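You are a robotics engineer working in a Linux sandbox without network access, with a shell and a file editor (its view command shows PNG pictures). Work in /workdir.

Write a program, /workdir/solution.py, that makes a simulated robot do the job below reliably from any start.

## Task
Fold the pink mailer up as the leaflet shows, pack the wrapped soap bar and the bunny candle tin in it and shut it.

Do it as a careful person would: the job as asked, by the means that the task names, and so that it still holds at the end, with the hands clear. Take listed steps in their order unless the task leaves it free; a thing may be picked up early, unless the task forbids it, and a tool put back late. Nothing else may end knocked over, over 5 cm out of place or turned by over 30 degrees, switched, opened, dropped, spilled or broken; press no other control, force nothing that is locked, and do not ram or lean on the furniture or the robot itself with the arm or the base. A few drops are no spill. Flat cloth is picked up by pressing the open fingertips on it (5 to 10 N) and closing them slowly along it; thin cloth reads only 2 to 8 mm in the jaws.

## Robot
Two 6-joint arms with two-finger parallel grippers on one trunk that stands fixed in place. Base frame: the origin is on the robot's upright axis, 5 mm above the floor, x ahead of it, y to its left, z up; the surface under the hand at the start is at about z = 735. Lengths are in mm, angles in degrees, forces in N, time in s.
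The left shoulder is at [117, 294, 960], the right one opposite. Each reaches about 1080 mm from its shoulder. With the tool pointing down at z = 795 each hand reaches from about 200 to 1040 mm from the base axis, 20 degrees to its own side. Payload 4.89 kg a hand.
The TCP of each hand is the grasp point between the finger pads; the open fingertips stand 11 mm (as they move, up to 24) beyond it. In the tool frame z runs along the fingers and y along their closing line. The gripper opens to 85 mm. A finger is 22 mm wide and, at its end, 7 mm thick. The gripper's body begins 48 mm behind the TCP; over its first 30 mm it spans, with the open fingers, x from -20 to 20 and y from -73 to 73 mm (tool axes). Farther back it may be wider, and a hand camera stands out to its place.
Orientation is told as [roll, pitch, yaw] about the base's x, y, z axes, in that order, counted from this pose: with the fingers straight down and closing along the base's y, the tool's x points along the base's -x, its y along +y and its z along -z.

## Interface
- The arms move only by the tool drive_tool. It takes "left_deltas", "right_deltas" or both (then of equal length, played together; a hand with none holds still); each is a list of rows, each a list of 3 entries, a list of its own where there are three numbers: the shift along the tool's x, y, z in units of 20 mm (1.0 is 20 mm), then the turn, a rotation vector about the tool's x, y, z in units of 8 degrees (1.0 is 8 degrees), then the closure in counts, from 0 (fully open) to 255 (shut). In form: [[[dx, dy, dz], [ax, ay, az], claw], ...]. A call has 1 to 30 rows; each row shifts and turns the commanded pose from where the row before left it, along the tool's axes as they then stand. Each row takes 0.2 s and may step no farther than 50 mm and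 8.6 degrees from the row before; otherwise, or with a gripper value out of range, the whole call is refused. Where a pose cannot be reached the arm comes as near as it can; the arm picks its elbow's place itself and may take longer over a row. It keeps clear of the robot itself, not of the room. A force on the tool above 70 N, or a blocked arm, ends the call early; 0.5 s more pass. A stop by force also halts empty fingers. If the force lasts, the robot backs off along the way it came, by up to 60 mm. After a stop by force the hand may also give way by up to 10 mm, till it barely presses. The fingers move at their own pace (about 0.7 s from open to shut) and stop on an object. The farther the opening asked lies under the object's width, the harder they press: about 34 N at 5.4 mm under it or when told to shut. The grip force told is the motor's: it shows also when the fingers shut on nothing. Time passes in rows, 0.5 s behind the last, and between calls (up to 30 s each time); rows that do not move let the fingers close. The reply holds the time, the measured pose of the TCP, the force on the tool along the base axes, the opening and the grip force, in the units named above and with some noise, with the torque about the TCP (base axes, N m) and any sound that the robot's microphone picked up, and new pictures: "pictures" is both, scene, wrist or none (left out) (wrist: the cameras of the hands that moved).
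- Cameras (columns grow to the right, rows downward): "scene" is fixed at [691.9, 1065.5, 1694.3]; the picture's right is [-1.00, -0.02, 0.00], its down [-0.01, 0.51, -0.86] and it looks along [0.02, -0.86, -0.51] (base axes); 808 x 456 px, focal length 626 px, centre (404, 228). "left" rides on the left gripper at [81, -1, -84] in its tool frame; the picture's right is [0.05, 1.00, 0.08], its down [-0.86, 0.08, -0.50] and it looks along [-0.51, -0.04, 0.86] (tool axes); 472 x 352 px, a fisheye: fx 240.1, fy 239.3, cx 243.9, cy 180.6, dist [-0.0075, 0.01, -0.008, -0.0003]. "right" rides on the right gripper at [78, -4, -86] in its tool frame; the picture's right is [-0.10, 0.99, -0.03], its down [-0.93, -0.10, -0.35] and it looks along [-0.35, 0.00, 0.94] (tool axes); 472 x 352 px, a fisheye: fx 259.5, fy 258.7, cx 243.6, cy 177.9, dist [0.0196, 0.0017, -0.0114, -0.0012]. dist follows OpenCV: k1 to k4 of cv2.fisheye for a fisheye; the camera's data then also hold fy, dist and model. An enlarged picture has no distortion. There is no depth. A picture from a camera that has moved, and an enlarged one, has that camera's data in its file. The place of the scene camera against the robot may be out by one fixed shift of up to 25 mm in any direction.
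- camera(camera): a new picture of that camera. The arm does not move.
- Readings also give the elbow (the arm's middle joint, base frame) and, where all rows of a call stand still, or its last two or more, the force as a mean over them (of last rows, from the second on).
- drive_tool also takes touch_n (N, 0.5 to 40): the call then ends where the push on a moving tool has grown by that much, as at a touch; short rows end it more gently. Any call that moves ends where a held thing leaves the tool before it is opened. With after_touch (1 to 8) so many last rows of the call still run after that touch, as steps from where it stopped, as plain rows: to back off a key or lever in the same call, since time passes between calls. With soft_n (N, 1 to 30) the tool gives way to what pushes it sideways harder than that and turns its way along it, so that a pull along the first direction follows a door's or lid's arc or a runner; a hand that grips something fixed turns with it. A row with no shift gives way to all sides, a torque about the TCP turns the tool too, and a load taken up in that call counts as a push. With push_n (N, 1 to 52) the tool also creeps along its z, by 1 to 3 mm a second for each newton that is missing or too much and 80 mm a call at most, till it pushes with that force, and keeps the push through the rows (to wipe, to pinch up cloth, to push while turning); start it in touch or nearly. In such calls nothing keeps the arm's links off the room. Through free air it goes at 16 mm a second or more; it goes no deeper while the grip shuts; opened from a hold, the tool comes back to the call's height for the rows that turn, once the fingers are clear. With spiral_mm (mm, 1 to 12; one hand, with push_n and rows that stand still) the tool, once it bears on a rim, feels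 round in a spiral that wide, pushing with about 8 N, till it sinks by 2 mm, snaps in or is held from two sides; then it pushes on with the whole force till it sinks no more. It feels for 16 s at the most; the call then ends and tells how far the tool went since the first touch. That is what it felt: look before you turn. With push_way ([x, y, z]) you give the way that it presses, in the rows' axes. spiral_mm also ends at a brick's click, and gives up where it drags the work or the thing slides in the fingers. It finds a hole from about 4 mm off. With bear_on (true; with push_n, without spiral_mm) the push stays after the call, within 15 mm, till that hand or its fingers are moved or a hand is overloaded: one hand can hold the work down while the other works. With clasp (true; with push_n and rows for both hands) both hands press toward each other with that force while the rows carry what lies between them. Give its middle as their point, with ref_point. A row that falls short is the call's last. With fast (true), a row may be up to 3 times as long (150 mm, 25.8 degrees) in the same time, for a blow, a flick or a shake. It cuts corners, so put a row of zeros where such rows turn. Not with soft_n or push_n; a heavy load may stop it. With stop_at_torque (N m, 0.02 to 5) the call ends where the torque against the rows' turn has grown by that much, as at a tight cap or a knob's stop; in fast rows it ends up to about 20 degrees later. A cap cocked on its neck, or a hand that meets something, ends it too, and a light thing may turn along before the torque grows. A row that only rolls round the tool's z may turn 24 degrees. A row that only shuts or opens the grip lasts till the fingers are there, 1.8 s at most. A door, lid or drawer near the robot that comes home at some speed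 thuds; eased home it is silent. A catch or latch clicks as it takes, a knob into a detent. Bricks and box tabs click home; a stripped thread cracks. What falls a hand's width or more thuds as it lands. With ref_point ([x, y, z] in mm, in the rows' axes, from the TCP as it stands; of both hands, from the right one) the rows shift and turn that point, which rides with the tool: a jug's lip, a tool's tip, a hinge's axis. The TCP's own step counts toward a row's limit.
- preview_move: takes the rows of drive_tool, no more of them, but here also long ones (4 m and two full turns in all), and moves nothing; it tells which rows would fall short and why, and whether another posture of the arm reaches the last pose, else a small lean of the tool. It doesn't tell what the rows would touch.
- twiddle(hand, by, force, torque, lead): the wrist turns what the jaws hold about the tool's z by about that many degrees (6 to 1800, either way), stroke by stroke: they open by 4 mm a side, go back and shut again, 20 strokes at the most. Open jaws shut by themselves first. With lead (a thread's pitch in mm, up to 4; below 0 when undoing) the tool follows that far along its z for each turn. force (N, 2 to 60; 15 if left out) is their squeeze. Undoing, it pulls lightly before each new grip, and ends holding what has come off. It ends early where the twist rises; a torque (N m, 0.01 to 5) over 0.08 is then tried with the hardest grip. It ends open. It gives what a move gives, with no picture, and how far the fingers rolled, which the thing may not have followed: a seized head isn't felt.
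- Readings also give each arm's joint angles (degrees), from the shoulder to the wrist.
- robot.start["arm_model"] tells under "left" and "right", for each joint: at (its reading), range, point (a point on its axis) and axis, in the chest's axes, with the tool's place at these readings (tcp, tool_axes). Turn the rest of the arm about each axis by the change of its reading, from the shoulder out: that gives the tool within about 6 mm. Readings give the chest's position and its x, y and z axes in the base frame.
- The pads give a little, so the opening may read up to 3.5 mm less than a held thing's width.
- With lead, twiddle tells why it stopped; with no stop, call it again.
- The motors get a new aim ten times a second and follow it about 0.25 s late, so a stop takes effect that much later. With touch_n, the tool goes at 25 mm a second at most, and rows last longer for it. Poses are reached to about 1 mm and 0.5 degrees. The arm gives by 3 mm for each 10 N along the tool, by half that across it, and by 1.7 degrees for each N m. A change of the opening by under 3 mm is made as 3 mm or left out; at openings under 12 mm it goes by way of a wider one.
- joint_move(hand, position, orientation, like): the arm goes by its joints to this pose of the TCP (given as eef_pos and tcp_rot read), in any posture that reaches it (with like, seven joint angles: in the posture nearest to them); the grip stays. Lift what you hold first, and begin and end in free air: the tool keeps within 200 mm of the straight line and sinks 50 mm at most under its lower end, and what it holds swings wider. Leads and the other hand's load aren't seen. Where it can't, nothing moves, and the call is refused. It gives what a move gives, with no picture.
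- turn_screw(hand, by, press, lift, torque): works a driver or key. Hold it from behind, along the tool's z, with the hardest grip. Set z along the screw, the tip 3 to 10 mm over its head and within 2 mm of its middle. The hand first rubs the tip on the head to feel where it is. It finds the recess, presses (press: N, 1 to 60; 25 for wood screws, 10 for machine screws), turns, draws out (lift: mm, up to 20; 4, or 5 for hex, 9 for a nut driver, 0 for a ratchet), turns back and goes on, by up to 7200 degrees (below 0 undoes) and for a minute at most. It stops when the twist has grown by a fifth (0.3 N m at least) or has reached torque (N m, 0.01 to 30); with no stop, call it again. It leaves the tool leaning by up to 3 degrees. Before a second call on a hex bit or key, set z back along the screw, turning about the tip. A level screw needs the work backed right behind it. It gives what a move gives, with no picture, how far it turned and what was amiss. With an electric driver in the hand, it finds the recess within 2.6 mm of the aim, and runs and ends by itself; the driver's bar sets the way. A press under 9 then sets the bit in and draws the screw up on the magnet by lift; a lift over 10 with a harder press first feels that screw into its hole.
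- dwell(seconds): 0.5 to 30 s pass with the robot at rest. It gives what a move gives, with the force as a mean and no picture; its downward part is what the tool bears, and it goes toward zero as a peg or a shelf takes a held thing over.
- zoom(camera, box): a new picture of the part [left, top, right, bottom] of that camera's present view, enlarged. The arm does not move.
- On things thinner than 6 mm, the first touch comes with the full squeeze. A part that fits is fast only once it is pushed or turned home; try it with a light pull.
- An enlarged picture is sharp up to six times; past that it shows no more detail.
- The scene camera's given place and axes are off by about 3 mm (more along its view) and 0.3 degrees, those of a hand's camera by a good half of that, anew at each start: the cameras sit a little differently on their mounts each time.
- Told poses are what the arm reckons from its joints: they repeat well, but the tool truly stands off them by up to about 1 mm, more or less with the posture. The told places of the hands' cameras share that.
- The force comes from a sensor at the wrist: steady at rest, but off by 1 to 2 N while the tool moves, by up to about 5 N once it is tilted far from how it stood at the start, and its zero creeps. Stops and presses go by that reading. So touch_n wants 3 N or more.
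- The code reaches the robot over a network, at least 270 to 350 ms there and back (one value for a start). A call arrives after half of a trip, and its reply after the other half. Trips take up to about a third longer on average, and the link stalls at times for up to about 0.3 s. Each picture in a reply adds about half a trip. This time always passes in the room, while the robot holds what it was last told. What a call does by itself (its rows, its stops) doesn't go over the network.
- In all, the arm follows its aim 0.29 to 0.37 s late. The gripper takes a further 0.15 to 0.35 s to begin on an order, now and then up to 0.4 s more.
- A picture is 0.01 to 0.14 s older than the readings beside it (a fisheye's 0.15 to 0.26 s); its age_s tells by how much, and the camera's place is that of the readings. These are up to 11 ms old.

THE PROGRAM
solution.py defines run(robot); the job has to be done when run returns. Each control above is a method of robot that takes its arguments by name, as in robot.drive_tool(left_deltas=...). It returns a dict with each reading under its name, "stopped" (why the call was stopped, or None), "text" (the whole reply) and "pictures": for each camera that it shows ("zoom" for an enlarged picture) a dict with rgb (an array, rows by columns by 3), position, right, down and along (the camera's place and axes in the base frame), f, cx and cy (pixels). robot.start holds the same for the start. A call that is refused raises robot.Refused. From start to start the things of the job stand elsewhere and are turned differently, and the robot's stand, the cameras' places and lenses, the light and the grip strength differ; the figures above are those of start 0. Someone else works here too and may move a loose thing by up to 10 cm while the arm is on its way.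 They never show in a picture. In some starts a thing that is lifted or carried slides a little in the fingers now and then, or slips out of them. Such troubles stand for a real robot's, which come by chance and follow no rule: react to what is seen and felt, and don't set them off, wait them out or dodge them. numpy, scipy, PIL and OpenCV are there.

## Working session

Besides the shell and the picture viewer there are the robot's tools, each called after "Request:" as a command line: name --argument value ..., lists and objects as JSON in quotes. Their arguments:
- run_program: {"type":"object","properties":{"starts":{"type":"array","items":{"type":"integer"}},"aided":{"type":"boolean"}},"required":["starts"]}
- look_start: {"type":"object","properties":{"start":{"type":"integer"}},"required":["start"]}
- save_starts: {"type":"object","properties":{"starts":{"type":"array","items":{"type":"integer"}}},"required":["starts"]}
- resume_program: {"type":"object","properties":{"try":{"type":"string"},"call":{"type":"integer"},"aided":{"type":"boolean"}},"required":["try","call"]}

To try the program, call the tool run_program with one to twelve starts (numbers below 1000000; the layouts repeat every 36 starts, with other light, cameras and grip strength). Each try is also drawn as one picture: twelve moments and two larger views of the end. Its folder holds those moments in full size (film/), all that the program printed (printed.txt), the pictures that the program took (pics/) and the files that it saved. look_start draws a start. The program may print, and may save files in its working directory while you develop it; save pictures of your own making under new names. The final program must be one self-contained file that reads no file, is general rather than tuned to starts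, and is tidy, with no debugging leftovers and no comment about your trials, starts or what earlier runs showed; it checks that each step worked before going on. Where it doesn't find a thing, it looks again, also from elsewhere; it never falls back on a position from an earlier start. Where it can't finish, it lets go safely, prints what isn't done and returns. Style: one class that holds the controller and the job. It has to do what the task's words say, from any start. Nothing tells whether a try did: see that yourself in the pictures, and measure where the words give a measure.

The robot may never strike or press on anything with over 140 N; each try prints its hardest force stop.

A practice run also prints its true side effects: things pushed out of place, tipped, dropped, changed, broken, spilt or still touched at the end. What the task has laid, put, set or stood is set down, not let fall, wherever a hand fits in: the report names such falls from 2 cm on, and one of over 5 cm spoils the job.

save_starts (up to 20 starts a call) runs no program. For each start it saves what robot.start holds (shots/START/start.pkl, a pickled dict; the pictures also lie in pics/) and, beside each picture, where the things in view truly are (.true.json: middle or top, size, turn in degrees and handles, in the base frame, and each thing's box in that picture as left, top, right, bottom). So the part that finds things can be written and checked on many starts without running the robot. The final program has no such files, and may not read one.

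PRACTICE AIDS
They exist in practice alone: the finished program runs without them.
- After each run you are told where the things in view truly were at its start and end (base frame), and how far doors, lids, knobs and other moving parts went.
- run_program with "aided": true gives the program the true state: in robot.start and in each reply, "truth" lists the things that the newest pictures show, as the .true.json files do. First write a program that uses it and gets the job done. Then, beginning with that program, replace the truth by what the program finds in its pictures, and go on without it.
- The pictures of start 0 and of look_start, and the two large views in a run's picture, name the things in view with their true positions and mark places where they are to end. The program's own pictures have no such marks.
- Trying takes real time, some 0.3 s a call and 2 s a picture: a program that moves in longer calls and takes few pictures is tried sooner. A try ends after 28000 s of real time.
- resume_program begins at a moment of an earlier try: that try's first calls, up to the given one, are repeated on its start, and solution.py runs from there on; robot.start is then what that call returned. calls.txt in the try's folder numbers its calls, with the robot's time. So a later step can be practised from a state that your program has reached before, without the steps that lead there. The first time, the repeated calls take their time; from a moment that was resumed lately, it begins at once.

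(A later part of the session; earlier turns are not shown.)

```bash
cd /workdir && cat src/d_move*
```

```text
class MailerJob:
    """The controller and the job."""

    def __init__(self, robot):
        self.robot = robot
        self.reading = robot.start
        self.pose = {g: self.measured(g) for g in HANDS}
        self.clicks = self.attempt = 0
        self.load = {}
        self.mount = {g: np.zeros(6) for g in HANDS}
        self.frame = vec(700, 0, 740, 0)
        self.folds = {}
        self.springy = set()
        self.items = {}
        self.packed = []
        self.table = self.heights = self.distances = None
        self.spot = self.lid_hand = self.occupied = self.free_side = None

    # ------------------------------------------------------------ moving

    def measured(self, g):
        angles = self.reading[NAME[g] + "_tcp_rot"]
        R = Rotation.from_euler("xyz", angles, degrees=True).as_matrix() @ aim(180)
        return vec(*self.reading[NAME[g] + "_eef_pos"]), R, min(self.reading[NAME[g] + "_opening"], 85)

    def force(self, g):
        return vec(*self.reading[NAME[g] + "_contact_force"])

    def commanded(self, g):
        """A hand's commanded pose, reckoned from its readings: the arm gives under load."""
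        p, R, _ = self.measured(g)
        felt = self.force(g)
        return p - 0.35 * felt * (norm(felt) > 6), R, self.pose[g][2]

    def local(self, point, g=1):
        """A base-frame point in the mailer's frame, mirrored for the left hand."""
        return (point - self.frame[:3]) @ turn(z=self.frame[3]) * vec(g, 1, 1)

    def fingertip(self, g, edge=0):
        p, R, _ = self.measured(g)
        return self.local(p + R @ vec(11 * edge, 0, 24), g)

    def aloft(self, pose):
        """The pose straight above, at a height that clears the open lid."""
        return shifted(pose, z=self.frame[2] + 290 - pose[0][2])

    def load_lost(self):
        return any(self.measured(g)[2] < width - min(4.5, 0.6 * width) for g, width in self.load.items())

    def shortfall(self):
        """Tells whether the last call's poses were out of reach, or only just short of it."""
        if "out of reach" not in self.reading["text"]:
            return None
        misses = re.findall(r"short by ([\d.]+) mm and ([\d.]+) degrees", self.reading["text"])
        slight = misses and all(float(mm) < 7 and float(degrees) < 2 for mm, degrees in misses)
        return "just short" if slight else "out of reach"

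    def play(self, ways, rest=0, **options):
        """Drives the hands through poses that are a row apart, then rests; tells whether a touch ended it."""
        count = max(map(len, ways.values())) + rest
        ways = {g: (way + way[-1:] * count)[:count] for g, way in ways.items()}
        done = 0
        while done < count:
            deltas = {}
            for g, way in ways.items():
                rows = deltas[NAME[g] + "_deltas"] = []
                for goal in way[done:done + 30]:
                    p, R, _ = self.pose[g]
                    rows.append([((goal[0] - p) @ R / 20).tolist(), (turn_between(R, goal[1]) / 8).tolist(),
                                 int(np.clip(round(255 - 3 * goal[2]), 0, 255))])
                    self.pose[g] = goal
            try:
                self.reading = self.robot.drive_tool(**deltas, **options)
                stop = self.reading["stopped"] or self.shortfall()
                self.clicks += "click" in self.reading["text"]
            except self.robot.Refused as refusal:
                stop = f"refused: {refusal}"
            if not stop and not self.load_lost():
                done += 30
                continue
            # After any stop both hands go on from their measured poses.
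            pressing_on = {g: [pose] for g, pose in self.pose.items()
                           if g not in ways and norm(pose[0] - self.measured(g)[0]) > 3}
            self.pose = {g: self.commanded(g) for g in HANDS}
            if self.load_lost():
                self.load = {}
                raise RuntimeError("the load has slipped out of the jaws")
            if not re.search("held thing|changed by|just short", stop):
                raise RuntimeError(f"a move was stopped ({stop})")
            if pressing_on:
                self.play(pressing_on)
            if "changed by" in stop:
                return True
            if stop == "just short":
                done += 30
            else:
                done = min(done + int(re.search(r"row (\d+)|$", stop)[1] or 30), count - 1)
            if done < count:
                return self.play({g: sweep(g, self.pose[g], way[done:]) for g, way in ways.items()}, **options)
        return False

    def drive(self, g, *goals, step=40, **options):
        """Moves a hand through base-frame poses, at most step mm a row."""
        return self.play({g: sweep(g, self.pose[g], goals, step)}, **options)

    def move(self, g, *goals, **options):
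        """Moves a hand through poses of the mailer's frame, mirrored for the left hand."""
        return self.drive(g, *(placed(self.frame, goal, g) for goal in goals), **options)

    def grip(self, g, opening):
        """Sets the jaws and returns the opening that they reach."""
        self.drive(g, opened(self.pose[g], opening), rest=3)
        return self.measured(g)[2]

    def rise(self, g, height):
        """Lifts a hand till its TCP is this high above the table, drawing it in if the arm is too short for that."""
        lack = self.frame[2] + height - self.pose[g][0][2]
        if lack > 1:
            way = [shifted(self.pose[g], z=z) for z in (*np.arange(25, lack, 25), lack)]
            spare = posture(g, *stacked(way))[1]
            self.drive(g, *(shifted(pose, 1.5 * min(0, reach - 3)) for pose, reach in zip(way, spare)))

    def travel(self, goals):
        """Takes both hands through free air, together or in turn, whichever keeps them farther apart."""
        ways = {g: [self.pose[g]] + sweep(g, self.pose[g], [goals.get(g, self.pose[g])]) for g in HANDS}
        balls = {g: posture(g, *stacked(ways[g]))[2] for g in HANDS}
        rows = np.arange(len(ways[1]) + len(ways[-1]))

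        def gap(waits):
            return min(60, arm_gap(*(balls[g][np.clip(rows - waits[g], 0, len(ways[g]) - 1)] for g in HANDS)).min())

        waits = max(({1: 0, -1: 0}, {1: len(ways[-1]), -1: 0}, {1: 0, -1: len(ways[1])}), key=gap)
        self.play({g: ways[g][:1] * waits[g] + ways[g][1:] for g in HANDS}, rest=3)
        for g in HANDS:
            if norm(self.pose[g][0] - self.measured(g)[0]) > 1.2:
                self.pose[g] = opened(self.measured(g), self.pose[g][2])

    def gather(self, pose):
        """Takes both hands to a pose of the mailer's frame and its mirror image."""
        self.travel({g: placed(self.frame, pose, g) for g in HANDS})

    def hold(self, g, pose, force=45):
        """Brings a hand down on a base-frame pose and leaves it pressing there."""
        if norm(self.pose[g][0] - pose[0]) > 70:
            self.drive(g, backed(pose, 70))
        if self.drive(g, shifted(pose, z=12), step=5, touch_n=8):
            raise RuntimeError("the holding hand met something on its way")
        self.drive(g, shifted(pose, z=-0.3 * force), step=4)
        for _ in range(3):
            felt = self.force(g)
            if abs(felt[2] - force) < 4:
                return
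            self.drive(g, shifted(self.pose[g], *0.35 * felt[:2], 0.45 * (felt[2] - force)), step=6)
        if self.force(g)[2] < force / 2:
            raise RuntimeError("the holding hand found nothing to press on")

    def lower(self, g, depth):
        """Lowers a hand gently by at most depth, till it bears on something; returns how far it went."""
        top = self.pose[g]
        self.drive(g, shifted(top, z=-depth), step=5, touch_n=6)
        return top[0][2] - self.measured(g)[0][2]

    def release(self, g, by):
        self.grip(g, self.load.pop(g) + by)

    def withdraw(self):
        """Sets down what is carried and takes the hands clear, the one that holds the mailer down last."""
        for g in list(self.load):
            self.lower(g, self.fingertip(g)[2] - 4)
            self.release(g, 16)
        for g in sorted(HANDS, key=lambda hand: self.force(hand)[2]):
            if 5 < self.measured(g)[2] < 24:
                self.grip(g, 26)
            if self.fingertip(g)[2] < 170:
                eased = shifted(opened(self.measured(g), self.pose[g][2]), z=4)
                self.drive(g, eased, backed(eased, 90), step=20)
            self.rise(g, 270)

    # ------------------------------------------------------------ planning

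    def room(self, g, p, R):
        """Room to spare in each of these poses, against the arm's limits and all that stands round it."""
        joints, reach, balls = posture(g, p, R)
        heights = balls[..., 2] - self.frame[2]
        gaps = np.minimum(self.on_table(balls)[..., 1], self.clearance(balls)) - BALL_RADII
        from_trunk = (balls[:, :-5, 0] - BALL_RADII[:-5]).min(1) - TRUNK_FRONT
        from_stops = np.minimum(joints - JOINT_RANGE[:, 0], JOINT_RANGE[:, 1] - joints).min(1)
        from_table = (heights - BALL_RADII)[:, 1:].min(1)
        limits = np.min([reach - 5, from_trunk, 7 * from_stops], 0)
        return np.min([gaps[:, 1:].min(1), 3 * from_table, limits, 5 * limits], 0), balls

    def room_along(self, g, way):
        """Least room on a way of poses; none if the last joint would have to pass its stop."""
        rolls = posture(g, *stacked(way))[0][:, 5]
        return self.room(g, *stacked(way))[0].min() - 1000 * (np.abs(np.diff(rolls)).max() > 180)

    def room_beside(self, g, p, R, mailer):
        """Room to spare in each of these poses and on the way down to them, also against these points of the mailer."""
        rooms = []
        for height in (0, 40, 80, 120):
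            room, balls = self.room(g, p + height * UP, R)
            rooms += [room, gap_to(balls[:, 1:], BALL_RADII[1:] + 8, mailer)]
        return np.min(rooms, 0)

    def raised_edges(self):
        """Points on those parts of the mailer that stand up from the table."""
        points = folded(self.frame, self.folds, EDGE_PANEL[::8], EDGE_POINT[::8])
        return points[points[:, 2] > self.frame[2] + 15]

    def clearance(self, points):
        """Distance of points from the mapped things."""
        cells = (points - vec(*np.subtract(MAP_MIDDLE, MAP_HALF), self.frame[2])) / MAP_STEP
        return ndimage.map_coordinates(self.distances, np.moveaxis(cells, -1, 0)[::-1], order=1, mode="nearest")

    def parking(self, g, way):
        """Pose for a hand that keeps it clear of the other hand's way."""
        spots = [(vec(x, -g * y, self.frame[2] + 330), aim(180), self.pose[g][2])
                 for x in (340, 420, 500) for y in range(0, 750, 50)]
        room, balls = self.room(g, *stacked(spots))
        gap = arm_gap(balls[:, None], posture(-g, *stacked(way))[2]).min(1)
        detour = norm(stacked(spots)[0] - self.pose[g][0])
        return spots[np.argmax(np.minimum(np.minimum(2 * room, gap), 90) - detour / 50)]

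    def plan_spot(self):
        """Where to fold, so that both hands have room, and which hand does the lid."""
        plans = []
        for depth, left, yaw in product(range(85, 330, 15), range(470, 660, 15), range(-106, -73, 4)):
            spot = vec(*located(self.table, (depth, left, 0)), yaw)
            floor = located(spot, FLOOR_NEEDED)
            corners = located(spot, [(240 * g, -HALF_DEPTH, 0) for g in HANDS])
            free = min(self.clearance(floor).min(), self.on_table(corners).min() - 5)
            room = min(free, 20 * free, *(self.room(g, *placed(spot, EVERY_HAND, g))[0].min() for g in HANDS))
            cost = 8 * len(self.items_on(floor)) + abs(spot[0] - 560) / 40 + abs(spot[1]) / 80 + abs(yaw + 90) / 8
            for g in HANDS:
                plans.append((min(room, self.room(g, *placed(spot, LID_HAND, g))[0].min(), 35) - cost, g, spot))
        _, g, spot = max(plans, key=lambda plan: plan[0])
        return spot, g

    def items_on(self, floor):
        """The items that lie on or near these points of the table."""
        return [name for name, place in self.items.items()
                if norm(floor[:, :2] - place[:2]).min() < 0.58 * ITEMS[name][0] + 14]

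    def plan_front_wall(self):
        """Room, lifting hand, X and camera azimuth of its finger, and the other hand's holding pose."""
        leans = np.array(list(product((25, 35, 43, 50), range(-15, 200, 15), range(0, 360, 30))))
        holds = stacked([pressing(0, 90, CARD, aim(way + spin, lean * cos(way), lean * sin(way)))
                         for lean, way, spin in leans])
        plans = []
        for g, x, camera in product(HANDS, (-60, -24, 24, 60), (-90, 90)):
            way = [placed(self.frame, tip_at((x, y, z), aim(camera)))
                   for y, z in ((-135, 190), (-135, 0), (-62, 55), (-10, 28))]
            p, R = placed(self.frame, shifted(holds, x))
            room, balls = self.room(-g, p, R)
            room = np.minimum(room, self.room(-g, p + 120 * UP, R)[0])
            room = np.minimum(room, arm_gap(balls[:, None], posture(g, *stacked(way))[2]).min(1))
            room = np.minimum(room, min(self.room_along(g, way), 30))
            merit = room - np.abs(leans[:, 0] - 33) / 3 - 3 * np.abs(sin(leans[:, 2])) - abs(x) / 12 - camera / 40
            i = merit.argmax()
            plans.append((merit[i], room[i], g, x, camera, (p[i], R[i], 0)))
        return max(plans, key=lambda plan: plan[0])[1:]

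    def plan_carry(self):
        """Room, hand, way and swept floor for taking the blank by its front wall to the folding spot."""
        here, there = self.blank_middle(), located(self.spot, BLANK_MIDDLE)
        there[2] = here[2]
        short = wrap(self.spot[3] - self.frame[3])
        plans = []
        for swing, detour in product((short, short - 360 * np.sign(short)), (0, 60, 130)):
            frames = []
            for k in np.linspace(0, 1, int(abs(swing) / 12) + 8):
                yaw = self.frame[3] + swing * np.interp(k, (detour / 700, 1 - detour / 900), (0, 1))
                middle = here + k * (there - here) - vec(detour * abs(sin(180 * k)) ** 0.7, 0, 0)
                frames.append(vec(*middle - turn(z=yaw) @ BLANK_MIDDLE, yaw))
            outline = np.array([located(frame, EDGE_POINT) for frame in frames])
            free = self.clearance(outline).min(1)
            free = min(30, free.min() + 30 - min(30, free[0], free[-1]), outline[..., 0].min() - TRUNK_FRONT)
            swept = outline[:, ::4].reshape(-1, 3)
            free -= 6 * len(self.items_on(swept))
            for g, camera, lean in product(HANDS, (0, 180), (0, -20, 20)):
                down, up = front_pinch(camera, lean), front_pinch(camera, lean, 19, 36)
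                way = [placed(frames[0], down), *(placed(frame, up) for frame in frames), placed(frames[-1], down)]
                room = min(self.room_along(g, [shifted(way[0], z=150), *way]), 30)
                plans.append((room + free - abs(lean) / 4 - abs(swing) / 20 - detour / 40, room, g, way, swept))
        return max(plans, key=lambda plan: plan[0])[1:]

    def plan_lookout(self, g, place, then, tried):
        """Pose that shows an item steeply, from none of the tried places, with little turn to the next pose."""
        poses = [(place[:3] + 20 * UP - 115 * R[:, 2], R, 85)
                 for R in (aim(*a) for a in product(range(0, 360, 20), range(-36, 25, 12), range(-36, 37, 12)))]
        p, R = stacked(poses)
        eye = p + R @ vec(80, 0, -85)
        sameness = sum(np.maximum(0, 100 - norm(eye - other)) for other in tried)
        roll = np.abs(posture(g, p, R)[0][:, 5] - posture(g, *stacked([then]))[0][0, 5])
        merit = np.interp(self.room_beside(g, p, R, self.raised_edges()), (-200, 5, 30), (-1000, 5, 30))
        return poses[np.argmax(merit - norm(eye[:, :2] - place[:2]) / 5 - roll / 10 - sameness / 2)]

    def plan_slide(self, name):
        """Hand, its pose on top of a hemmed-in item, and the shift that takes the item to open table."""
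        place, mailer = self.items[name][:3], self.raised_edges()
        ends = place + [(80 * cos(a), 80 * sin(a), 0) for a in range(0, 360, 15)]
        gaps = [self.clearance(ends), self.on_table(ends)[:, 0] + 40, self.on_table(ends)[:, 1] - 40,
                norm(ends[:, None, :2] - mailer[:, :2]).min(1), norm(ends - self.frame[:3]) - HALF_DEPTH]
        gaps += [norm(ends - other[:3]) for key, other in self.items.items() if key != name]
        shift = ends[np.argmax(np.minimum(np.min(gaps, 0), 120) - norm(ends - self.spot[:3]) / 10)] - place
        angles = np.array(list(product(range(0, 360, 15), (-35, -25, -15, 15, 25, 35))))
        poses = [pressing(*place + ITEMS[name][2] * UP, turn(z=camera) @ aim(0, lean)) for camera, lean in angles]
        p, R = stacked(poses)
        plans = []
        for g in HANDS:
            room = np.minimum(self.room_beside(g, p, R, mailer), self.room_beside(g, p + shift, R, mailer))
            merit = np.minimum(room, 25) - np.abs(angles[:, 1]) / 5
            plans.append((merit.max(), g, merit.argmax()))
        room, g, best = max(plans)
        if room < -10:
            raise RuntimeError(f"there is no room to get at the {name}")
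        return g, poses[best], shift

    def plan_transfer(self, name, grips, goals, hands=HANDS):
        """Room, hand, grip and way (over an item, round it, up and along) for taking it to one of these frames."""
        place = self.items[name]
        mailer = self.raised_edges()
        yaws = range(0, 360, 30) if name == "tin" else place[3] + vec(-90, 90)
        k = np.linspace(0, 1, 16)
        best = (-np.inf,)
        for (lean, tip, skew), yaw, g in product(grips, yaws, hands):
            grip, start = item_grip(name, lean, tip), vec(*place[:3], yaw + skew)
            down = [placed(start, shifted(grip, z=120)), placed(start, grip)]
            most = min(self.room_beside(g, *stacked(down[1:]), mailer)[0], 25)
            for goal, bow, pace, long in product(goals, (0, 0.25, -0.25, 0.5, -0.5), (1, 2, -2), (0, 1)):
                shift, swing = goal[:3] - start[:3], wrap(goal[3] - start[3])
                swing -= 360 * np.sign(swing) * long
                cost = (abs(tip) + abs(skew) / 1.5 + abs(lean - grips[0][0]) / 6
                        + abs(swing) / 25 + norm(shift) / 50 + 6 * abs(bow))
                if most - cost <= best[0]:
                    continue
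                path = start[:3] + 36 * UP + np.outer(k, shift) + bow * np.outer(sin(180 * k), np.cross(UP, shift))
                turned = start[3] + swing * np.clip(abs(pace) * k - (pace < 0), 0, 1)
                way = down + [placed(vec(*point, angle), grip) for point, angle in zip(path, turned)]
                balls = posture(g, *stacked(way))[2]
                room = min(most, self.room_along(g, way), self.clearance(path + 10 * UP).min() - 25,
                           gap_to(balls, BALL_RADII, mailer).min() - 8, gap_to(path, 50, mailer))
                best = max(best, (room - cost, room, g, grip, way), key=lambda plan: plan[0])
        return best[1:]

    def free_places(self, name, floor):
        """Frames near the folding spot where an item would be off this floor and clear of everything else."""
        radius = 0.58 * ITEMS[name][0]
        points = located(self.spot, plane_grid((0, 120, 0), (480, 240), 30).reshape(-1, 3))
        gaps = [self.clearance(points) - 40, self.on_table(points)[:, 0] - 40, self.on_table(points)[:, 1] - 130,
                norm(points[:, None] - floor).min(1) - 30, points[:, 0] - 340]
        gaps += [norm(points - place[:3]) - 100 for other, place in self.items.items() if other != name]
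        cost = (norm(points - self.items[name][:3]) + norm(points - self.spot[:3])
                - 30 * np.minimum(np.min(gaps, 0) - radius, 0))
        return [vec(*point, self.spot[3] + yaw) for point in points[np.argsort(cost)[:5]] for yaw in range(0, 360, 60)]
```

```bash
cd /workdir && cat src/f_steps*
```

```text
    # ------------------------------------------------------------ folding

    def survey(self):
        """Finds the mailer, the table's edges, the items and whatever else stands there."""
        views = [self.photo(g) for g in HANDS] + self.overview()
        self.search(views, "pale", (700, -50), (330, 700), range(0, 360, 5))
        if self.fit(views, reach=(25, 12, 5), level=not self.folds) < 0.6:
            raise RuntimeError("the mailer was not found")
        self.find_table(views)
        self.find_items(ITEMS, views, self.frame)
        if len(self.items) < len(ITEMS):
            raise RuntimeError("the soap and the tin were not both found")
        self.map_things(views)

    def expect(self, name, least, most):
        if not least <= self.folds[name] <= most:
            raise RuntimeError(f"the fold {name} stands at {self.folds[name]:.0f} degrees")

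    def steady(self, g, pose, force=45):
        """Holds the mailer down for hand g, which then checks that it has stayed in place."""
        before = self.frame
        self.hold(-g, placed(before, pose, -g), force)
        shift = self.look([g])
        if shift > 12:
            raise RuntimeError("the mailer has shifted")
        if shift < 4:
            self.frame = (self.frame + before) / 2

    def lift_flap(self, g, name, hinge, out, length, R, first=36, second=60):
        """Pries a flap up by its cut edge if it lies flat, then gets under it and raises it farther."""
        hinge, out = vec(*hinge, 0), vec(*out, 0)
        edge = -np.sign(R[:, 0] @ out)

        def at(radius, angle, height):
            return tip_at(hinge + radius * (out * cos(angle) + UP * sin(angle)) + UP * height, R, edge)

        self.move(g, *(at(length + 8, 0, z) for z in (35, 16, 9, 6, 3.5, 1, -1.3, -3.5)))
        floor = self.fingertip(g, edge)[2]
        if name == "front":
            self.frame, floor = self.frame + vec(0, 0, floor, 0), 0
        rest = min(self.folds.get(name, 0), second - 10)
        if rest < 12:
            self.move(g, at(length - 5, 0, floor - 3), step=4)
            length = (self.fingertip(g, edge) - hinge) @ out
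            self.move(g, *(at(length - np.interp(a, (0, 8, first), (5, 8.5, 9)), a, floor - max(0, 2 - a / 4))
                           for a in (1.5, 3, 5, 7, 9, 12, 15, *np.linspace(19, first, 5))))
            rest = 0.6 * (first - 12)
            self.move(g, at(length - 7, first - 8, floor), at(length - 3, rest + 6, floor),
                      at(length + 4, rest + 2, floor), at(length + 11, rest, floor))
        self.move(g, at(length + 8, 0, floor + 1), at(length + 3, 0, floor + 1))
        below = floor + 1 - min(length * sin(rest), 20)
        arc = [at(length - np.interp(a, (20, 45), (5, 1)), a, below) for a in np.linspace(rest + 1, second, 9)]
        if self.move(g, *arc, touch_n=20):
            raise RuntimeError("the finger did not get under the flap")

    def fold_front_wall(self):
        if self.attempt:
            self.survey()
        _, g, x, camera, holding = self.plan_front_wall()
        R, edge = aim(camera), np.sign(camera)
        lookout = opened(tip_at((g * x, -100, 190), R), 85)
        self.travel({g: placed(self.frame, lookout, g), -g: shifted(holding, z=120)})
        self.hold(-g, holding)
        self.frame[2] += (self.measured(-g)[0] - holding[0])[2]
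        if self.look([g], "front") > 25:
            raise RuntimeError("the mailer has shifted")

        def behind(angle):
            return tip_at(wall_face(g * x, -1, angle, 55), R, edge)

        self.lift_flap(g, "front", (g * x, -HALF_DEPTH), (0, -1), WALL, R)
        self.move(g, *map(behind, range(78, 159, 10)))
        self.robot.dwell(seconds=9)
        self.move(g, *map(behind, range(140, 69, -14)), tip_at((g * x, -75, 95), R, edge), lookout)
        self.folds.update({"front": 89, ("front ear", 1): -18, ("front ear", -1): -18})
        self.look([g], "front")
        self.expect("front", 65, 135)
        self.folds["front"] = 89
        self.rise(-g, 200)

    def carry(self):
        """Takes the blank by its front wall to where both hands can work on it, first clearing the items away."""
        if self.attempt:
            self.survey()
        self.spot, self.lid_hand = self.plan_spot()
        _, g, way, swept = self.plan_carry()
        before = self.frame
        floor = np.r_[swept, located(self.spot, FLOOR_NEEDED)]
        for name in self.items_on(floor):
            self.put_aside(name, self.free_places(name, floor))
        over = opened(shifted(way[0], z=150), 85)
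        self.travel({g: over, -g: self.parking(-g, [over, *way])})
        if self.look([g]) > 12:
            raise RuntimeError("the mailer has shifted")
        self.frame = before
        self.drive(g, opened(shifted(way[0], z=60), 60), opened(way[0], 60), step=25)
        width = self.grip(g, 0)
        if not 1.5 < width < 6:
            raise RuntimeError("the front wall is not in the jaws")
        self.load[g] = width
        self.drive(g, *way[1:-1], shifted(way[-1], z=12), step=12)
        self.drive(g, way[-1], step=3, touch_n=10)
        self.release(g, 48)
        self.rise(g, 150)
        self.frame = vec(*self.spot[:2], self.frame[2], self.spot[3])
        self.springy = {"front"}
        if self.inspect(("front ear", 1), ("front ear", -1)) > 25:
            raise RuntimeError("the mailer has not arrived")

    def calibrate(self):
        """Looks at the blank from several sides, to learn how the cameras sit on the hands."""
        views = []
        for g in HANDS:
            self.move(-g, shifted(HOME, z=80))
            for pose in CALIBRATION:
                self.move(g, pose, rest=1)
                views.append(self.photo(g))
        self.gather(LOOKOUT)
        if self.fit(views, calibrate=True) < 0.6:
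            raise RuntimeError("the views of the mailer do not agree")

    def curl_tuck(self):
        """Bends the tuck flap up, so that a finger can get under the lid."""
        g = self.lid_hand
        self.steady(g, HOLD_LID)
        self.move(g, tip_at((100, 200, 110), aim(-45)), tip_at((0, 285, 60), aim(-90)))
        self.lift_flap(g, "tuck", (0, 214), (0, 1), 56.8, aim(-90), second=76)
        self.move(g, *(tip_at(point, aim(-90), 1) for point in ((0, 245, 36), (0, 275, 30), (0, 275, 70))), LOOKOUT)
        self.folds["tuck"] = 36
        self.look([g], "tuck")
        self.expect("tuck", 27, 70)
        self.move(-g, shifted(HOLD_LID, z=6), backed(HOLD_LID, 90), backed(HOLD_BASE, 120))

    def fold_back_wall(self):
        g = self.lid_hand
        self.steady(g, HOLD_BASE, 49)
        self.move(g, *(tip_at((x, 252, z), LEDGE, 1) for x, z in ((94, 70), (92, 18.5), (70, 18.5), (62, 19))))
        self.move(g, *(under_lid(a, 62) for a in (8, 12, 16, 21, 27)),
                  *map(under_lid, range(34, 105, 7)), rest=10)
        self.move(g, *map(under_lid, range(94, 43, -10)))
        self.move(-g, shifted(HOLD_BASE, z=6), backed(HOLD_BASE, 90), shifted(HOLD_SIDE, z=90))
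        self.hold(-g, placed(self.frame, HOLD_SIDE, -g))
        self.move(g, *map(under_lid, range(54, 105, 10)))
        self.move(g, *map(back_push, (98, 105, 112)), step=15)
        self.move(g, *map(back_push, (120, 128)), step=15)
        self.move(g, *map(back_push, (136, 146, 154, 162)), step=15)
        self.robot.dwell(seconds=9)
        self.move(g, *map(back_push, (140, 128, 112, 98, 80)),
                  tip_at((60, 125, 190), aim(180, 20)), tip_at((200, 130, 170), aim(-90)), shifted(HOME, z=60), LOOKOUT)
        self.rise(-g, 120)
        self.folds.update({"back": 89, ("back ear", 1): -21, ("back ear", -1): -21})
        self.springy.add("back")
        self.inspect(("back ear", 1), ("back ear", -1))
        self.expect("back", 78, 100)

    def fold_ears(self, g):
        ears = [("back ear", g), ("front ear", g)]
        self.steady(g, HOLD_SIDE)
        for side in (1, -1):
            beside = beside_ear(side)
            if side > 0:
                self.move(g, tip_at((195, 30, 190), aim(15, 20)), tip_at((185, 70, 90), aim(30, 30, 10)))
            else:
                self.move(g, tip_at((165, -20, 85), beside[1]))
            self.move(g, shifted(beside, 8, -10 * side, 35), beside, shifted(beside, -16))
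            self.move(g, *(ear_push(side, a) for a in (*range(-30, 151, 15), 160)), rest=8)
            self.move(g, *(ear_push(side, a) for a in (140, 120, 100)), shifted(ear_push(side, 100), 30, 0, 20))
        self.move(g, tip_at((160, -10, 130), aim(-90, 15)))
        self.rise(-g, 120)
        self.folds.update(dict.fromkeys(ears, 88))
        self.inspect(*ears)
        for ear in ears:
            self.expect(ear, 55, 125)

    def square_walls(self, g):
        """Pushes the front and back walls just upright, so that the inner side wall fits between them."""
        def front(a):
            return touching(wall_face(70, -1, a, 52), vec(0, sin(a), cos(a)), R)

        def back(a):
            return touching(wall_face(60, 1, a, 148), vec(0, -1, 0), R)

        R = aim(-90, 20)
        between = (vec(190, -20, 200), R, 0)
        self.move(g, between, shifted(front(65), 20, 0, 50), front(65))
        self.move(g, front(90), step=6)
        self.move(g, front(70), shifted(front(70), 20, 0, 50), between, shifted(back(70), 110, 0, 30), back(70))
        self.move(g, back(89.5), back(75), step=10)
        self.move(g, shifted(back(70), 120, 0, 20))

    def raise_side(self, g):
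        """Creases a side wall, stands it up and turns its inner half over the ears."""
        self.move(g, tip_at((240, -21, 140), aim(0)))
        self.lift_flap(g, ("inner", g), (161, -21), (1, 0), WALL, aim(0), 42, 66)
        self.move(g, *(side_push(a, 68 - a / 5, 49) for a in range(20, 91, 10)), step=10, rest=8)
        self.move(g, side_push(65, 38, 49), side_push(38, 22, 49), side_push(38, 22, 21))
        self.move(g, *(side_push(a, 5 + a / 2, 21) for a in range(50, 91, 10)), step=10)
        self.move(g, *(straddle(140, 21, 19, 14, camera) for camera in range(-15, -91, -15)))
        self.move(g, *(straddle(*row) for row in ((155, 23, 20, 15), (170, 26, 20, 16), (185, 29, 18, 18),
                                                  (200, 31, 15, 20), (215, 34, 12, 23), (230, 38, 9, 26),
                                                  (245, 44, 5, 29), (256, 49, 2, 32))), step=4, rest=1)
        self.move(g, astride(73, 14), step=3, rest=2)

    def press_side(self, g):
        """Presses on a rolled side wall till its tab clicks; squeezing the wall steers the tab to its slot."""
        strokes = [(72, 9), (50, 9)] + 3 * [(72, 9), (72, 4), (72, 9), (46, 9), (46, 4), (46, 9)]
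        for height, opening in strokes:
            self.move(g, astride(height, opening), step=3, rest=5)
            if self.clicks:
                break
        else:
            raise RuntimeError("the side wall's tab did not click home")
        for height, opening in ((height, 9), (48, 9), (66, 9), (66, 15), (47, 15)):
            self.move(g, astride(height, opening), step=3, rest=2)

    def roll_side(self, g):
        """Rolls a side wall in, while the other hand presses on the floor or grips the finished wall."""
        second = ("rim", -g) in self.folds
        if not self.attempt:
            self.clicks = 0
        if not self.clicks:
            if second:
                self.move(-g, opened(IN_FRONT, 26), backed(astride(68, 26), 90), astride(68, 26), step=25)
                self.move(-g, astride(60, 5), rest=3)
                if not 6 < self.measured(-g)[2] < 13:
                    raise RuntimeError("the finished side wall is not in the jaws")
                self.look([g])
            else:
                self.move(-g, *WAY_INSIDE)
                self.steady(g, HOLD_INSIDE)
                self.square_walls(g)
            self.raise_side(g)
            self.press_side(g)
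            for hand in (g, -g)[:1 + second]:
                self.move(hand, astride(68, 15), astride(68, 26), rest=3)
                self.move(hand, backed(astride(68, 26), 90), opened(IN_FRONT, 26))
            if not second:
                self.move(-g, *WAY_INSIDE[::-1])
        self.folds.update({("outer", g): 90, ("rim", g): 92, ("inner", g): 88,
                           ("front ear", g): 90, ("back ear", g): 90, "front": 90, "back": 90})
        self.springy = {"lid"}
        self.inspect(("outer", g))
        self.expect(("outer", g), 80, 100)

    # ------------------------------------------------------------ packing and shutting

    def approach(self, name, grips, goals):
        """Takes a hand close to an item and finds its exact place; returns that hand."""
        tried = []
        for _ in range(4):
            before = self.items[name]
            _, g, grip, way = self.plan_transfer(name, grips, goals)
            lookout = self.plan_lookout(g, before, way[0], tried)
            self.travel({g: self.aloft(lookout), -g: self.parking(-g, [lookout, *way, placed(self.frame, grip)])})
            self.drive(g, lookout, rest=1)
            view = self.photo(g)
            seen = self.find_items([name], [view], before, half=200, step=1.5, least=0.62)
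            if seen and norm(self.items[name][:2] - before[:2]) < 25:
                return g
            self.drive(g, self.aloft(lookout))
            if not seen:
                if tried:
                    self.find_items([name], self.overview(), self.frame)
                tried.append(view["position"])
        raise RuntimeError(f"the {name} was not found")

    def slide_out(self, name):
        """Slides an item that the jaws cannot get round to open table, with the fingertips on its top."""
        g, pose, shift = self.plan_slide(name)
        for hand in HANDS:
            self.rise(hand, 270)
        self.travel({g: self.aloft(pose), -g: self.parking(-g, [pose, shifted(pose, *shift)])})
        self.drive(g, shifted(pose, z=40))
        self.hold(g, pose, 18)
        self.drive(g, shifted(self.pose[g], *shift), step=6)
        self.rise(g, 270)
        self.items[name] = self.items[name] + vec(*shift, 0)

    def take(self, name, grips, goals):
        """Picks an item up and brings it over one of these frames; returns the hand and its grip."""
        room, g, grip, way = self.plan_transfer(name, grips, goals, [self.approach(name, grips, goals)])
        if room < -5:
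            self.slide_out(name)
            room, g, grip, way = self.plan_transfer(name, grips, goals, [self.approach(name, grips, goals)])
        if room < -10:
            raise RuntimeError(f"there is no room to take the {name}")
        over = shifted(way[1], z=80)
        balls = posture(g, *stacked(sweep(g, self.pose[g], [over])))[2]
        if gap_to(balls, BALL_RADII, self.raised_edges()).min() < 20:
            self.drive(g, self.aloft(self.pose[g]), self.aloft(over))
        self.drive(g, over, way[2])
        if self.drive(g, way[1], step=5, touch_n=10):
            raise RuntimeError(f"the fingers did not get round the {name}")
        squeeze = ITEMS[name][1] - 15
        width = self.grip(g, squeeze)
        if not -9 < width - ITEMS[name][1] < (7 if grips is PACKING_GRIPS else 18):
            self.grip(g, 85)
            raise RuntimeError(f"the {name} is not in the jaws")
        self.load[g] = width
        self.convey(g, name, *way[2:])
        return g, opened(grip, squeeze)

    def convey(self, g, name, *way):
        """Carries an item through base-frame poses and keeps note of where it has got to."""
        try:
            self.drive(g, *(opened(pose, self.pose[g][2]) for pose in way), step=25, rest=1)
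        finally:
            p, R, _ = self.measured(g)
            self.items[name] = vec(*(p + 20 * R[:, 2])[:2], self.frame[2], unaim(R)[0])

    def put_aside(self, name, goals):
        g, _ = self.take(name, ALL_GRIPS, goals)
        self.lower(g, 40)
        self.release(g, 24)
        self.rise(g, 270)

    def put_in(self, name):
        """Sets an item down in the mailer, by way of the table beside it if it is awkward to take."""
        gates = [vec(*located(self.frame, (215 * side, -10, 0)), self.frame[3]) for side in HANDS]
        room = self.plan_transfer(name, PACKING_GRIPS, gates)[0]
        if room < 8 and self.plan_transfer(name, ALL_GRIPS, gates)[0] > room + 5:
            self.put_aside(name, gates)
        g, grip = self.take(name, PACKING_GRIPS, gates)
        side = np.sign(self.local(self.pose[g][0])[0])
        x = 37 * (self.free_side if self.packed else -g)
        way = [shifted(grip, 215 * side, -10, 36), shifted(grip, 150 * side, -35, 90),
               over_floor(grip, x, -40, 90), over_floor(grip, x, 2, 79)]
        way = [placed(self.frame, pose) for pose in way]
        self.convey(g, name, *way)
        if self.lower(g, 79) < (52 if self.packed else 40):
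            self.convey(g, name, *way[::-1])
            raise RuntimeError(f"the {name} did not go down to the mailer's floor")
        self.release(g, 9)
        way_out = backed(self.pose[g], 22), shifted(way[3], z=-12), way[2]
        self.drive(g, *(opened(pose, self.pose[g][2]) for pose in way_out), step=15)
        self.move(g, IN_FRONT)
        return g

    def is_inside(self, name, g):
        """Tells whether an item lies in the mailer; of the first one it notes the place."""
        x = self.contents(g)
        if self.packed:
            x = x[x * self.free_side > 0]
        else:
            self.occupied = x
        return len(x) > 0.35 * ITEMS[name][0] * ITEMS[name][1]

    def pack(self, name):
        if not (self.attempt and self.is_inside(name, self.lid_hand) or self.is_inside(name, self.put_in(name))):
            raise RuntimeError(f"the {name} is not in the mailer")
        self.packed.append(name)
        del self.items[name]

    def stow_soap(self):
        """Makes sure that the soap keeps to one half of the floor, sliding it over if need be."""
        x = self.contents(self.lid_hand) if self.attempt else self.occupied
        if not len(x):
            raise RuntimeError("the soap is not in sight")
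        g = self.free_side = 1 if x.mean() < 0 else -1
        near = np.percentile(x * g, 98)
        if near < -5:
            return
        R = aim(-90, 0, -26)
        self.gather(shifted(IN_FRONT, 20, 0, 70))
        self.hold(-g, placed(self.frame, HOLD_RIM, -g), 35)
        self.move(g, *(tip_at((near + 22, y, z), R) for y, z in ((-65, 170), (-35, 90), (2, 12))), step=15)
        self.move(g, tip_at((0, 2, 12), R), step=5)
        self.move(g, tip_at((15, 2, 14), R), tip_at((15, -40, 100), R), IN_FRONT)
        self.rise(-g, 200)
        if (self.contents(g) * g > -4).sum() > 160:
            raise RuntimeError("the soap has not moved over")

    def fold_wing(self, g):
        """Breaks a wing's crease with a twist, which hardly loads the mailer, then pushes the wing round."""
        self.inspect()
        self.steady(g, HOLD_RIM, 35)
        if self.folds.get(("wing", g), 0) < 10:
            self.move(g, backed(wing_pinch(0, 36), 70), wing_pinch(0, 36), step=20)
            self.grip(g, 0)
            self.move(g, *(wing_pinch(angle, 0) for angle in range(0, 46, 5)))
            self.grip(g, 36)
            self.move(g, backed(wing_pinch(45, 36), 70))
        first = wing_push(-20)
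        self.move(g, (vec(220, -20, 190), first[1], 0), shifted(first, 70, 0, 30), first)
        if self.move(g, *map(wing_push, range(0, 121, 15)), touch_n=14):
            raise RuntimeError("the fingers have caught on the wing")
        self.move(g, *map(wing_push, (135, 150, 158)), rest=15)
        self.move(g, wing_push(140), wing_push(125), shifted(wing_push(110), y=-30), (vec(200, -40, 190), aim(-60), 0))
        self.rise(-g, 130)
        self.folds["wing", g] = 93
        self.inspect(("wing", g))
        self.expect(("wing", g), 80, 125)

    def shut(self):
        """Folds the tuck flap down, steers it in behind the front wall and presses the lid home."""
        g = self.lid_hand
        self.steady(g, HOLD_RIM, 35)
        first = tuck_drag(-8, 25, 46)
        self.move(g, shifted(first, z=40), first)
        self.move(g, *(tuck_drag(*row) for row in ((6, 36, 46), (9, 50, 45), (12, 65, 44), (15, 80, 42), (18, 95, 39),
                                                   (22, 105, 37), (30, 112, 36))), step=4)
        for row in ((80, 50, 5), (86, 32, 10), (88, 18, 15), (88, 10, 15), (88, 5, 15)):
            self.move(g, tuck_steer(*row), step=3)
            if self.force(g)[2] > 25:
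                raise RuntimeError("the tuck flap did not go in")
        handover = [lid_press(66 + 3 * k, 15 * (1 - k) ** 1.5, 50 + 35 * k) for k in np.linspace(0.1, 1, 10)]
        self.move(g, *handover, rest=2)
        self.move(g, *map(lid_press, range(72, 91, 3)))
        self.move(g, shifted(lid_press(90), z=-13), step=3)
        self.robot.dwell(seconds=8)
        for hand in HANDS:
            self.rise(hand, 160)
        self.folds.update({"lid": 90, "tuck": 90})
        self.inspect("lid")
        self.expect("lid", 80, 100)

    # ------------------------------------------------------------ the job

    def steps(self):
        """What is to be done, how, and the folds to measure before trying it again (None: it looks by itself)."""
        yield "find the things", self.survey, None
        yield "fold the front wall up", self.fold_front_wall, None
        yield "move the mailer to a free spot", self.carry, None
        yield "measure the mailer's place", self.calibrate, []
        yield "curl the tuck flap", self.curl_tuck, ["tuck"]
        yield "fold the back wall up", self.fold_back_wall, ["back", "lid", "tuck"]
        for g in HANDS:
            yield f"fold the {NAME[g]} ears in", partial(self.fold_ears, g), [("back ear", g), ("front ear", g)]
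        for g in HANDS:
            yield f"roll the {NAME[g]} side wall in", partial(self.roll_side, g), [("outer", g), ("inner", g)]
        yield "pack the soap", partial(self.pack, "soap"), []
        yield "make room for the tin", self.stow_soap, []
        yield "pack the tin", partial(self.pack, "tin"), []
        for g in HANDS:
            yield f"fold the lid's {NAME[g]} wing", partial(self.fold_wing, g), [("wing", g)]
        yield "shut the lid", self.shut, ["lid", "tuck"]

    def try_step(self, text, step, folds):
        for self.attempt in range(6):
            try:
                if self.attempt and folds is not None:
                    self.inspect(*folds)
                step()
                return True
            except RuntimeError as trouble:
                print(f"Could not {text}: {trouble}.")
            try:
                self.withdraw()
            except RuntimeError as trouble:
                print(f"Could not get clear: {trouble}.")
        return False

    def work(self):
        steps = list(self.steps())
        while steps and self.try_step(*steps[0]):
            steps.pop(0)
        print("Not done: " + ", ".join(step[0] for step in steps) + "." if steps else "The mailer is packed and shut.")


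def run(robot):
    MailerJob(robot).work()
```

```bash
cd /workdir && cat dev.py | head -120; ./T 069; ls runs | tail -30
```

```text
# ---- dev wrapper
import pickle,traceback,os,time,zlib
np.set_printoptions(precision=1,suppress=True,linewidth=220)
def log(*a):
    with open('log.txt','a') as f: print(*a,file=f)
def short(n): return n[0]+n[-1] if isinstance(n,str) else 'lr'[n[1]>0]+''.join(w[0] for w in n[0].split())
class Spy:
    def __init__(s,r): s.r=r; s.n=0; s.start=r.start; s.Refused=r.Refused; s.truth={}; s.take(r.start); s.t=0; s.said={}
    def take(s,x):
        s.fresh={t['name']:t for t in x.get('truth') or []}; s.truth.update(s.fresh); s.t=x.get('time',getattr(s,'t',0)); return x
    def __getattr__(s,n):
        def f(**k):
            s.n+=1; x=s.take(getattr(s.r,n)(**k))
            e=' | '.join(l for l in x['text'].split('\n') if l.startswith('heard'))
            if 'out of reach' in x['text']: log('     !!',[l for l in x['text'].split('\n') if 'out of reach' in l])
            if e or (x.get('stopped') and n!='camera'): log('     !',s.n,e,(x.get('stopped') or '')[:70])
            return x
        return f
class Dev(MailerJob):
    attempt=0
    def tr(s,all=False):
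        o=[]; R=s.robot
        for n,t in sorted(R.fresh.items()):
            if 'now' in t and 'mailer' in n:
                if abs(t['now']-R.said.get(n,0))>1.5 or all and abs(t['now'])>1.5: o.append(''.join(w[0] for w in n.split()[2:])+'=%.0f'%t['now']); R.said[n]=t['now']
            elif n in('pink mailer','wrapped soap bar','bunny candle tin'):
                v=vec(*t['centre'],t['yaw'],t['tilt'])
                if np.abs(v-R.said.get(n,0)).max()>1.5 or all and n[0]=='p': o.append('%s@%s y%.1f t%d'%(n[0].upper(),s.local(v[:3]),wrap(t['yaw']-s.frame[3]),t['tilt'])); R.said[n]=v
        return ' '.join(o)
    def play(s,ways,rest=0,**k):
        n=max(map(len,ways.values())); W={g:(ways.get(g,[s.pose[g]])+ways.get(g,[s.pose[g]])[-1:]*n)[:n] for g in HANDS}; w=''
        gap=arm_gap(*(posture(g,*stacked(W[g]))[2] for g in HANDS)).min()
        if gap<8: w+=' GAP%d'%gap
        if s.distances is not None:
            for g in ways:
                r=s.room(g,*stacked(W[g]))[0].min()
                if r<0: w+=' ROOM%d'%r
        try: return super().play(ways,rest,**k)
        finally:
            B=turn(z=s.frame[3]); fn=[f for f in traceback.extract_stack() if f.name not in('play','drive','move','travel')][-1]
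            log(f'#{s.robot.n} {fn.name}:{fn.lineno}',*(f'{NAME[g][0]} e{((s.measured(g)[0]-s.pose[g][0])@B).round().astype(int)} F{(s.force(g)@B).round().astype(int)} o{s.measured(g)[2]:.0f}' for g in ways),s.tr(),w)
    def photo(s,g):
        v=super().photo(g); n=s.robot.n
        pickle.dump((dict({k:x for k,x in v.items() if k not in('colour','pale')}),s.measured(g),s.measured(-g),s.state(),s.robot.truth),open(f'view{n:03d}.pkl','wb')); return v
    def scan(s,views,n):
        super().scan(views,n); log('   scan',short(n),s.folds[n])
    def fit(s,views,*a,**k):
        q=super().fit(views,*a,**k); free=s.springy
        if k.get('reach')!=(20,8): log(f'   fit#{s.robot.n} n{len(views)} q{q:.2f}',' '.join('%s:%.0f'%(short(n),s.folds[n]) for n in sorted(free,key=short)),'|',s.tr(True),*(s.mount.values() if k.get('calibrate') else ()))
        return q
    def state(s): return {k:v for k,v in s.__dict__.items() if k not in('robot','reading','distances')}
    def steps(s):
        for i,(text,f,a) in enumerate(super().steps()):
            if FIRST<=i<LAST:
                def step(i=i,f=f,text=text):
                    log(f'== {i} {text} #{s.attempt} call {s.robot.n} t{s.robot.t:.0f} cpu{time.process_time():.0f}',s.frame)
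                    if not os.path.exists(f'state{i}.pkl'): pickle.dump((s.state(),s.robot.n),open(f'state{i}.pkl','wb'))
                    try: f()
                    except Exception as e:
                        log('FAIL',i,repr(e) if isinstance(e,RuntimeError) else traceback.format_exc())
                        pickle.dump((s.state(),s.robot.n),open(f'fail{s.robot.n}.pkl','wb'))
                        if s.attempt>=RETRY: raise Quit
                        raise
                yield text,step,a
    def plan_transfer(s,*a):
        r=super().plan_transfer(*a); log('   plan',a[0],s.items[a[0]],'room%d g%d'%r[:2],unaim(r[3][1][1]),s.local(r[3][-1][0])); return r
    def plan_spot(s):
        q=super().plan_spot(); log('   spot %d'%min(s.room(g,*placed(q[0],EVERY_HAND,g))[0].min() for g in HANDS),q[0],s.on_table(q[0]),q[1]); return q
    def contents(s,g):
        c=super().contents(g); log('   contents',len(c),*((c.min(0),c.max(0)) if len(c) else ())); return c
class Quit(Exception): pass
def run(robot):
    j=Dev(Spy(robot))
    if FIRST:
        d,j.robot.n=pickle.loads(zlib.decompress(STATE)); j.__dict__.update(d)
        solid=np.arange(0,700,MAP_STEP)[:,None,None]<j.heights; solid[0,0,0]=True; j.distances=(ndimage.distance_transform_edt(~solid)-.5)*MAP_STEP
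    try: j.work()
    except Quit: pass
    finally: log('END t%.0f'%j.robot.t,j.tr(True))
## runs/069_start1038
#64 lift_flap:1183 r e[1 0 1] F[0 0 0] o0 P@[-3.1 -3.4 1.8] y-1.1 t0 
#85 lift_flap:1183 r e[3 5 3] F[ 1 12 4] o0 P@[-1.3 -3. 1.8] y-0.4 t0 tf=35 
#86 lift_flap:1186 r e[1 0 0] F[0 0 0] o0 tf=14 
#88 lift_flap:1191 r e[1 2 1] F[0 4 1] o0 tf=73 
[ 547.7 -209.2 737.2 -97.9] [ 543.7 -205.4 737.2 -99.6] [ 541.5 -203.4 737.2 -100.4] [ 529.6 -199.7 737.2 -106.7] bw=77 fw=84 fw=90 fw=87 bw=85 bw=88 fw=88 
FAIL 4 RuntimeError('the fold tuck stands at 3 degrees')
## runs/069_start1117
#64 lift_flap:1183 l e[-2 7 6] F[ 0 18 8] o0 tf=36 
#65 lift_flap:1186 l e[-1 -1 -1] F[0 0 0] o0 tf=15 
#67 lift_flap:1191 l e[0 1 0] F[0 3 1] o0 tf=76 
[616.1 174.2 741.4 -74.5] [614.9 173.5 741.4 -74.1] [611.6 171.8 741.4 -73.4] bw=84 fw=86 fw=90 bw=88 
## runs/069_start1122
#62 lift_flap:1183 r e[1 0 0] F[1 0 0] o0 P@[-3.7 -2.3 2.1] y-1.0 t0 
#82 lift_flap:1183 r e[1 0 0] F[0 0 0] o0 P@[-3.1 -2.1 2.1] y-1.0 t0 
#85 lift_flap:1191 r e[1 0 0] F[1 0 0] o0 P@[-5. -2.7 2.1] y-2.0 t0 
[ 492.6 -117.1 733.9 -106. ] [ 490.3 -112.3 733.9 -108. ] 
FAIL 4 RuntimeError('the fold tuck stands at 3 degrees')
FAIL 4 RuntimeError('the fold tuck stands at 3 degrees')
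## runs/069_start1123
#62 lift_flap:1183 r e[1 0 1] F[1 0 0] o0 tf=2 
#66 lift_flap:1191 l e[ 2 2 25] F[-3 2 46] o85 tf=62 
#84 lift_flap:1191 r e[ 0 -1 1] F[0 3 1] o0 tf=78 
[ 563.4 -180.8 734.4 -90.1] [ 562.6 -180.1 734.4 -90.4] [ 562.5 -180.2 734.4 -90.3] [ 560.1 -179.9 734.4 -91.2] bw=82 fw=85 fw=91 bw=89 
FAIL 4 RuntimeError('the finger did not get under the flap')
065_start1101
065_start1102
065_start1103
065_start1104
065_start1105
065_start1106
065_start1107
065_start1108
065_start1109
065_start1110
065_start1111
066_start1112
066_start1113
066_start1114
066_start1115
066_start1116
066_start1117
066_start1118
066_start1119
066_start1120
066_start1121
066_start1122
066_start1123
067_start1122
067_start1123
068_start1123
069_start1038
069_start1117
069_start1122
069_start1123
```

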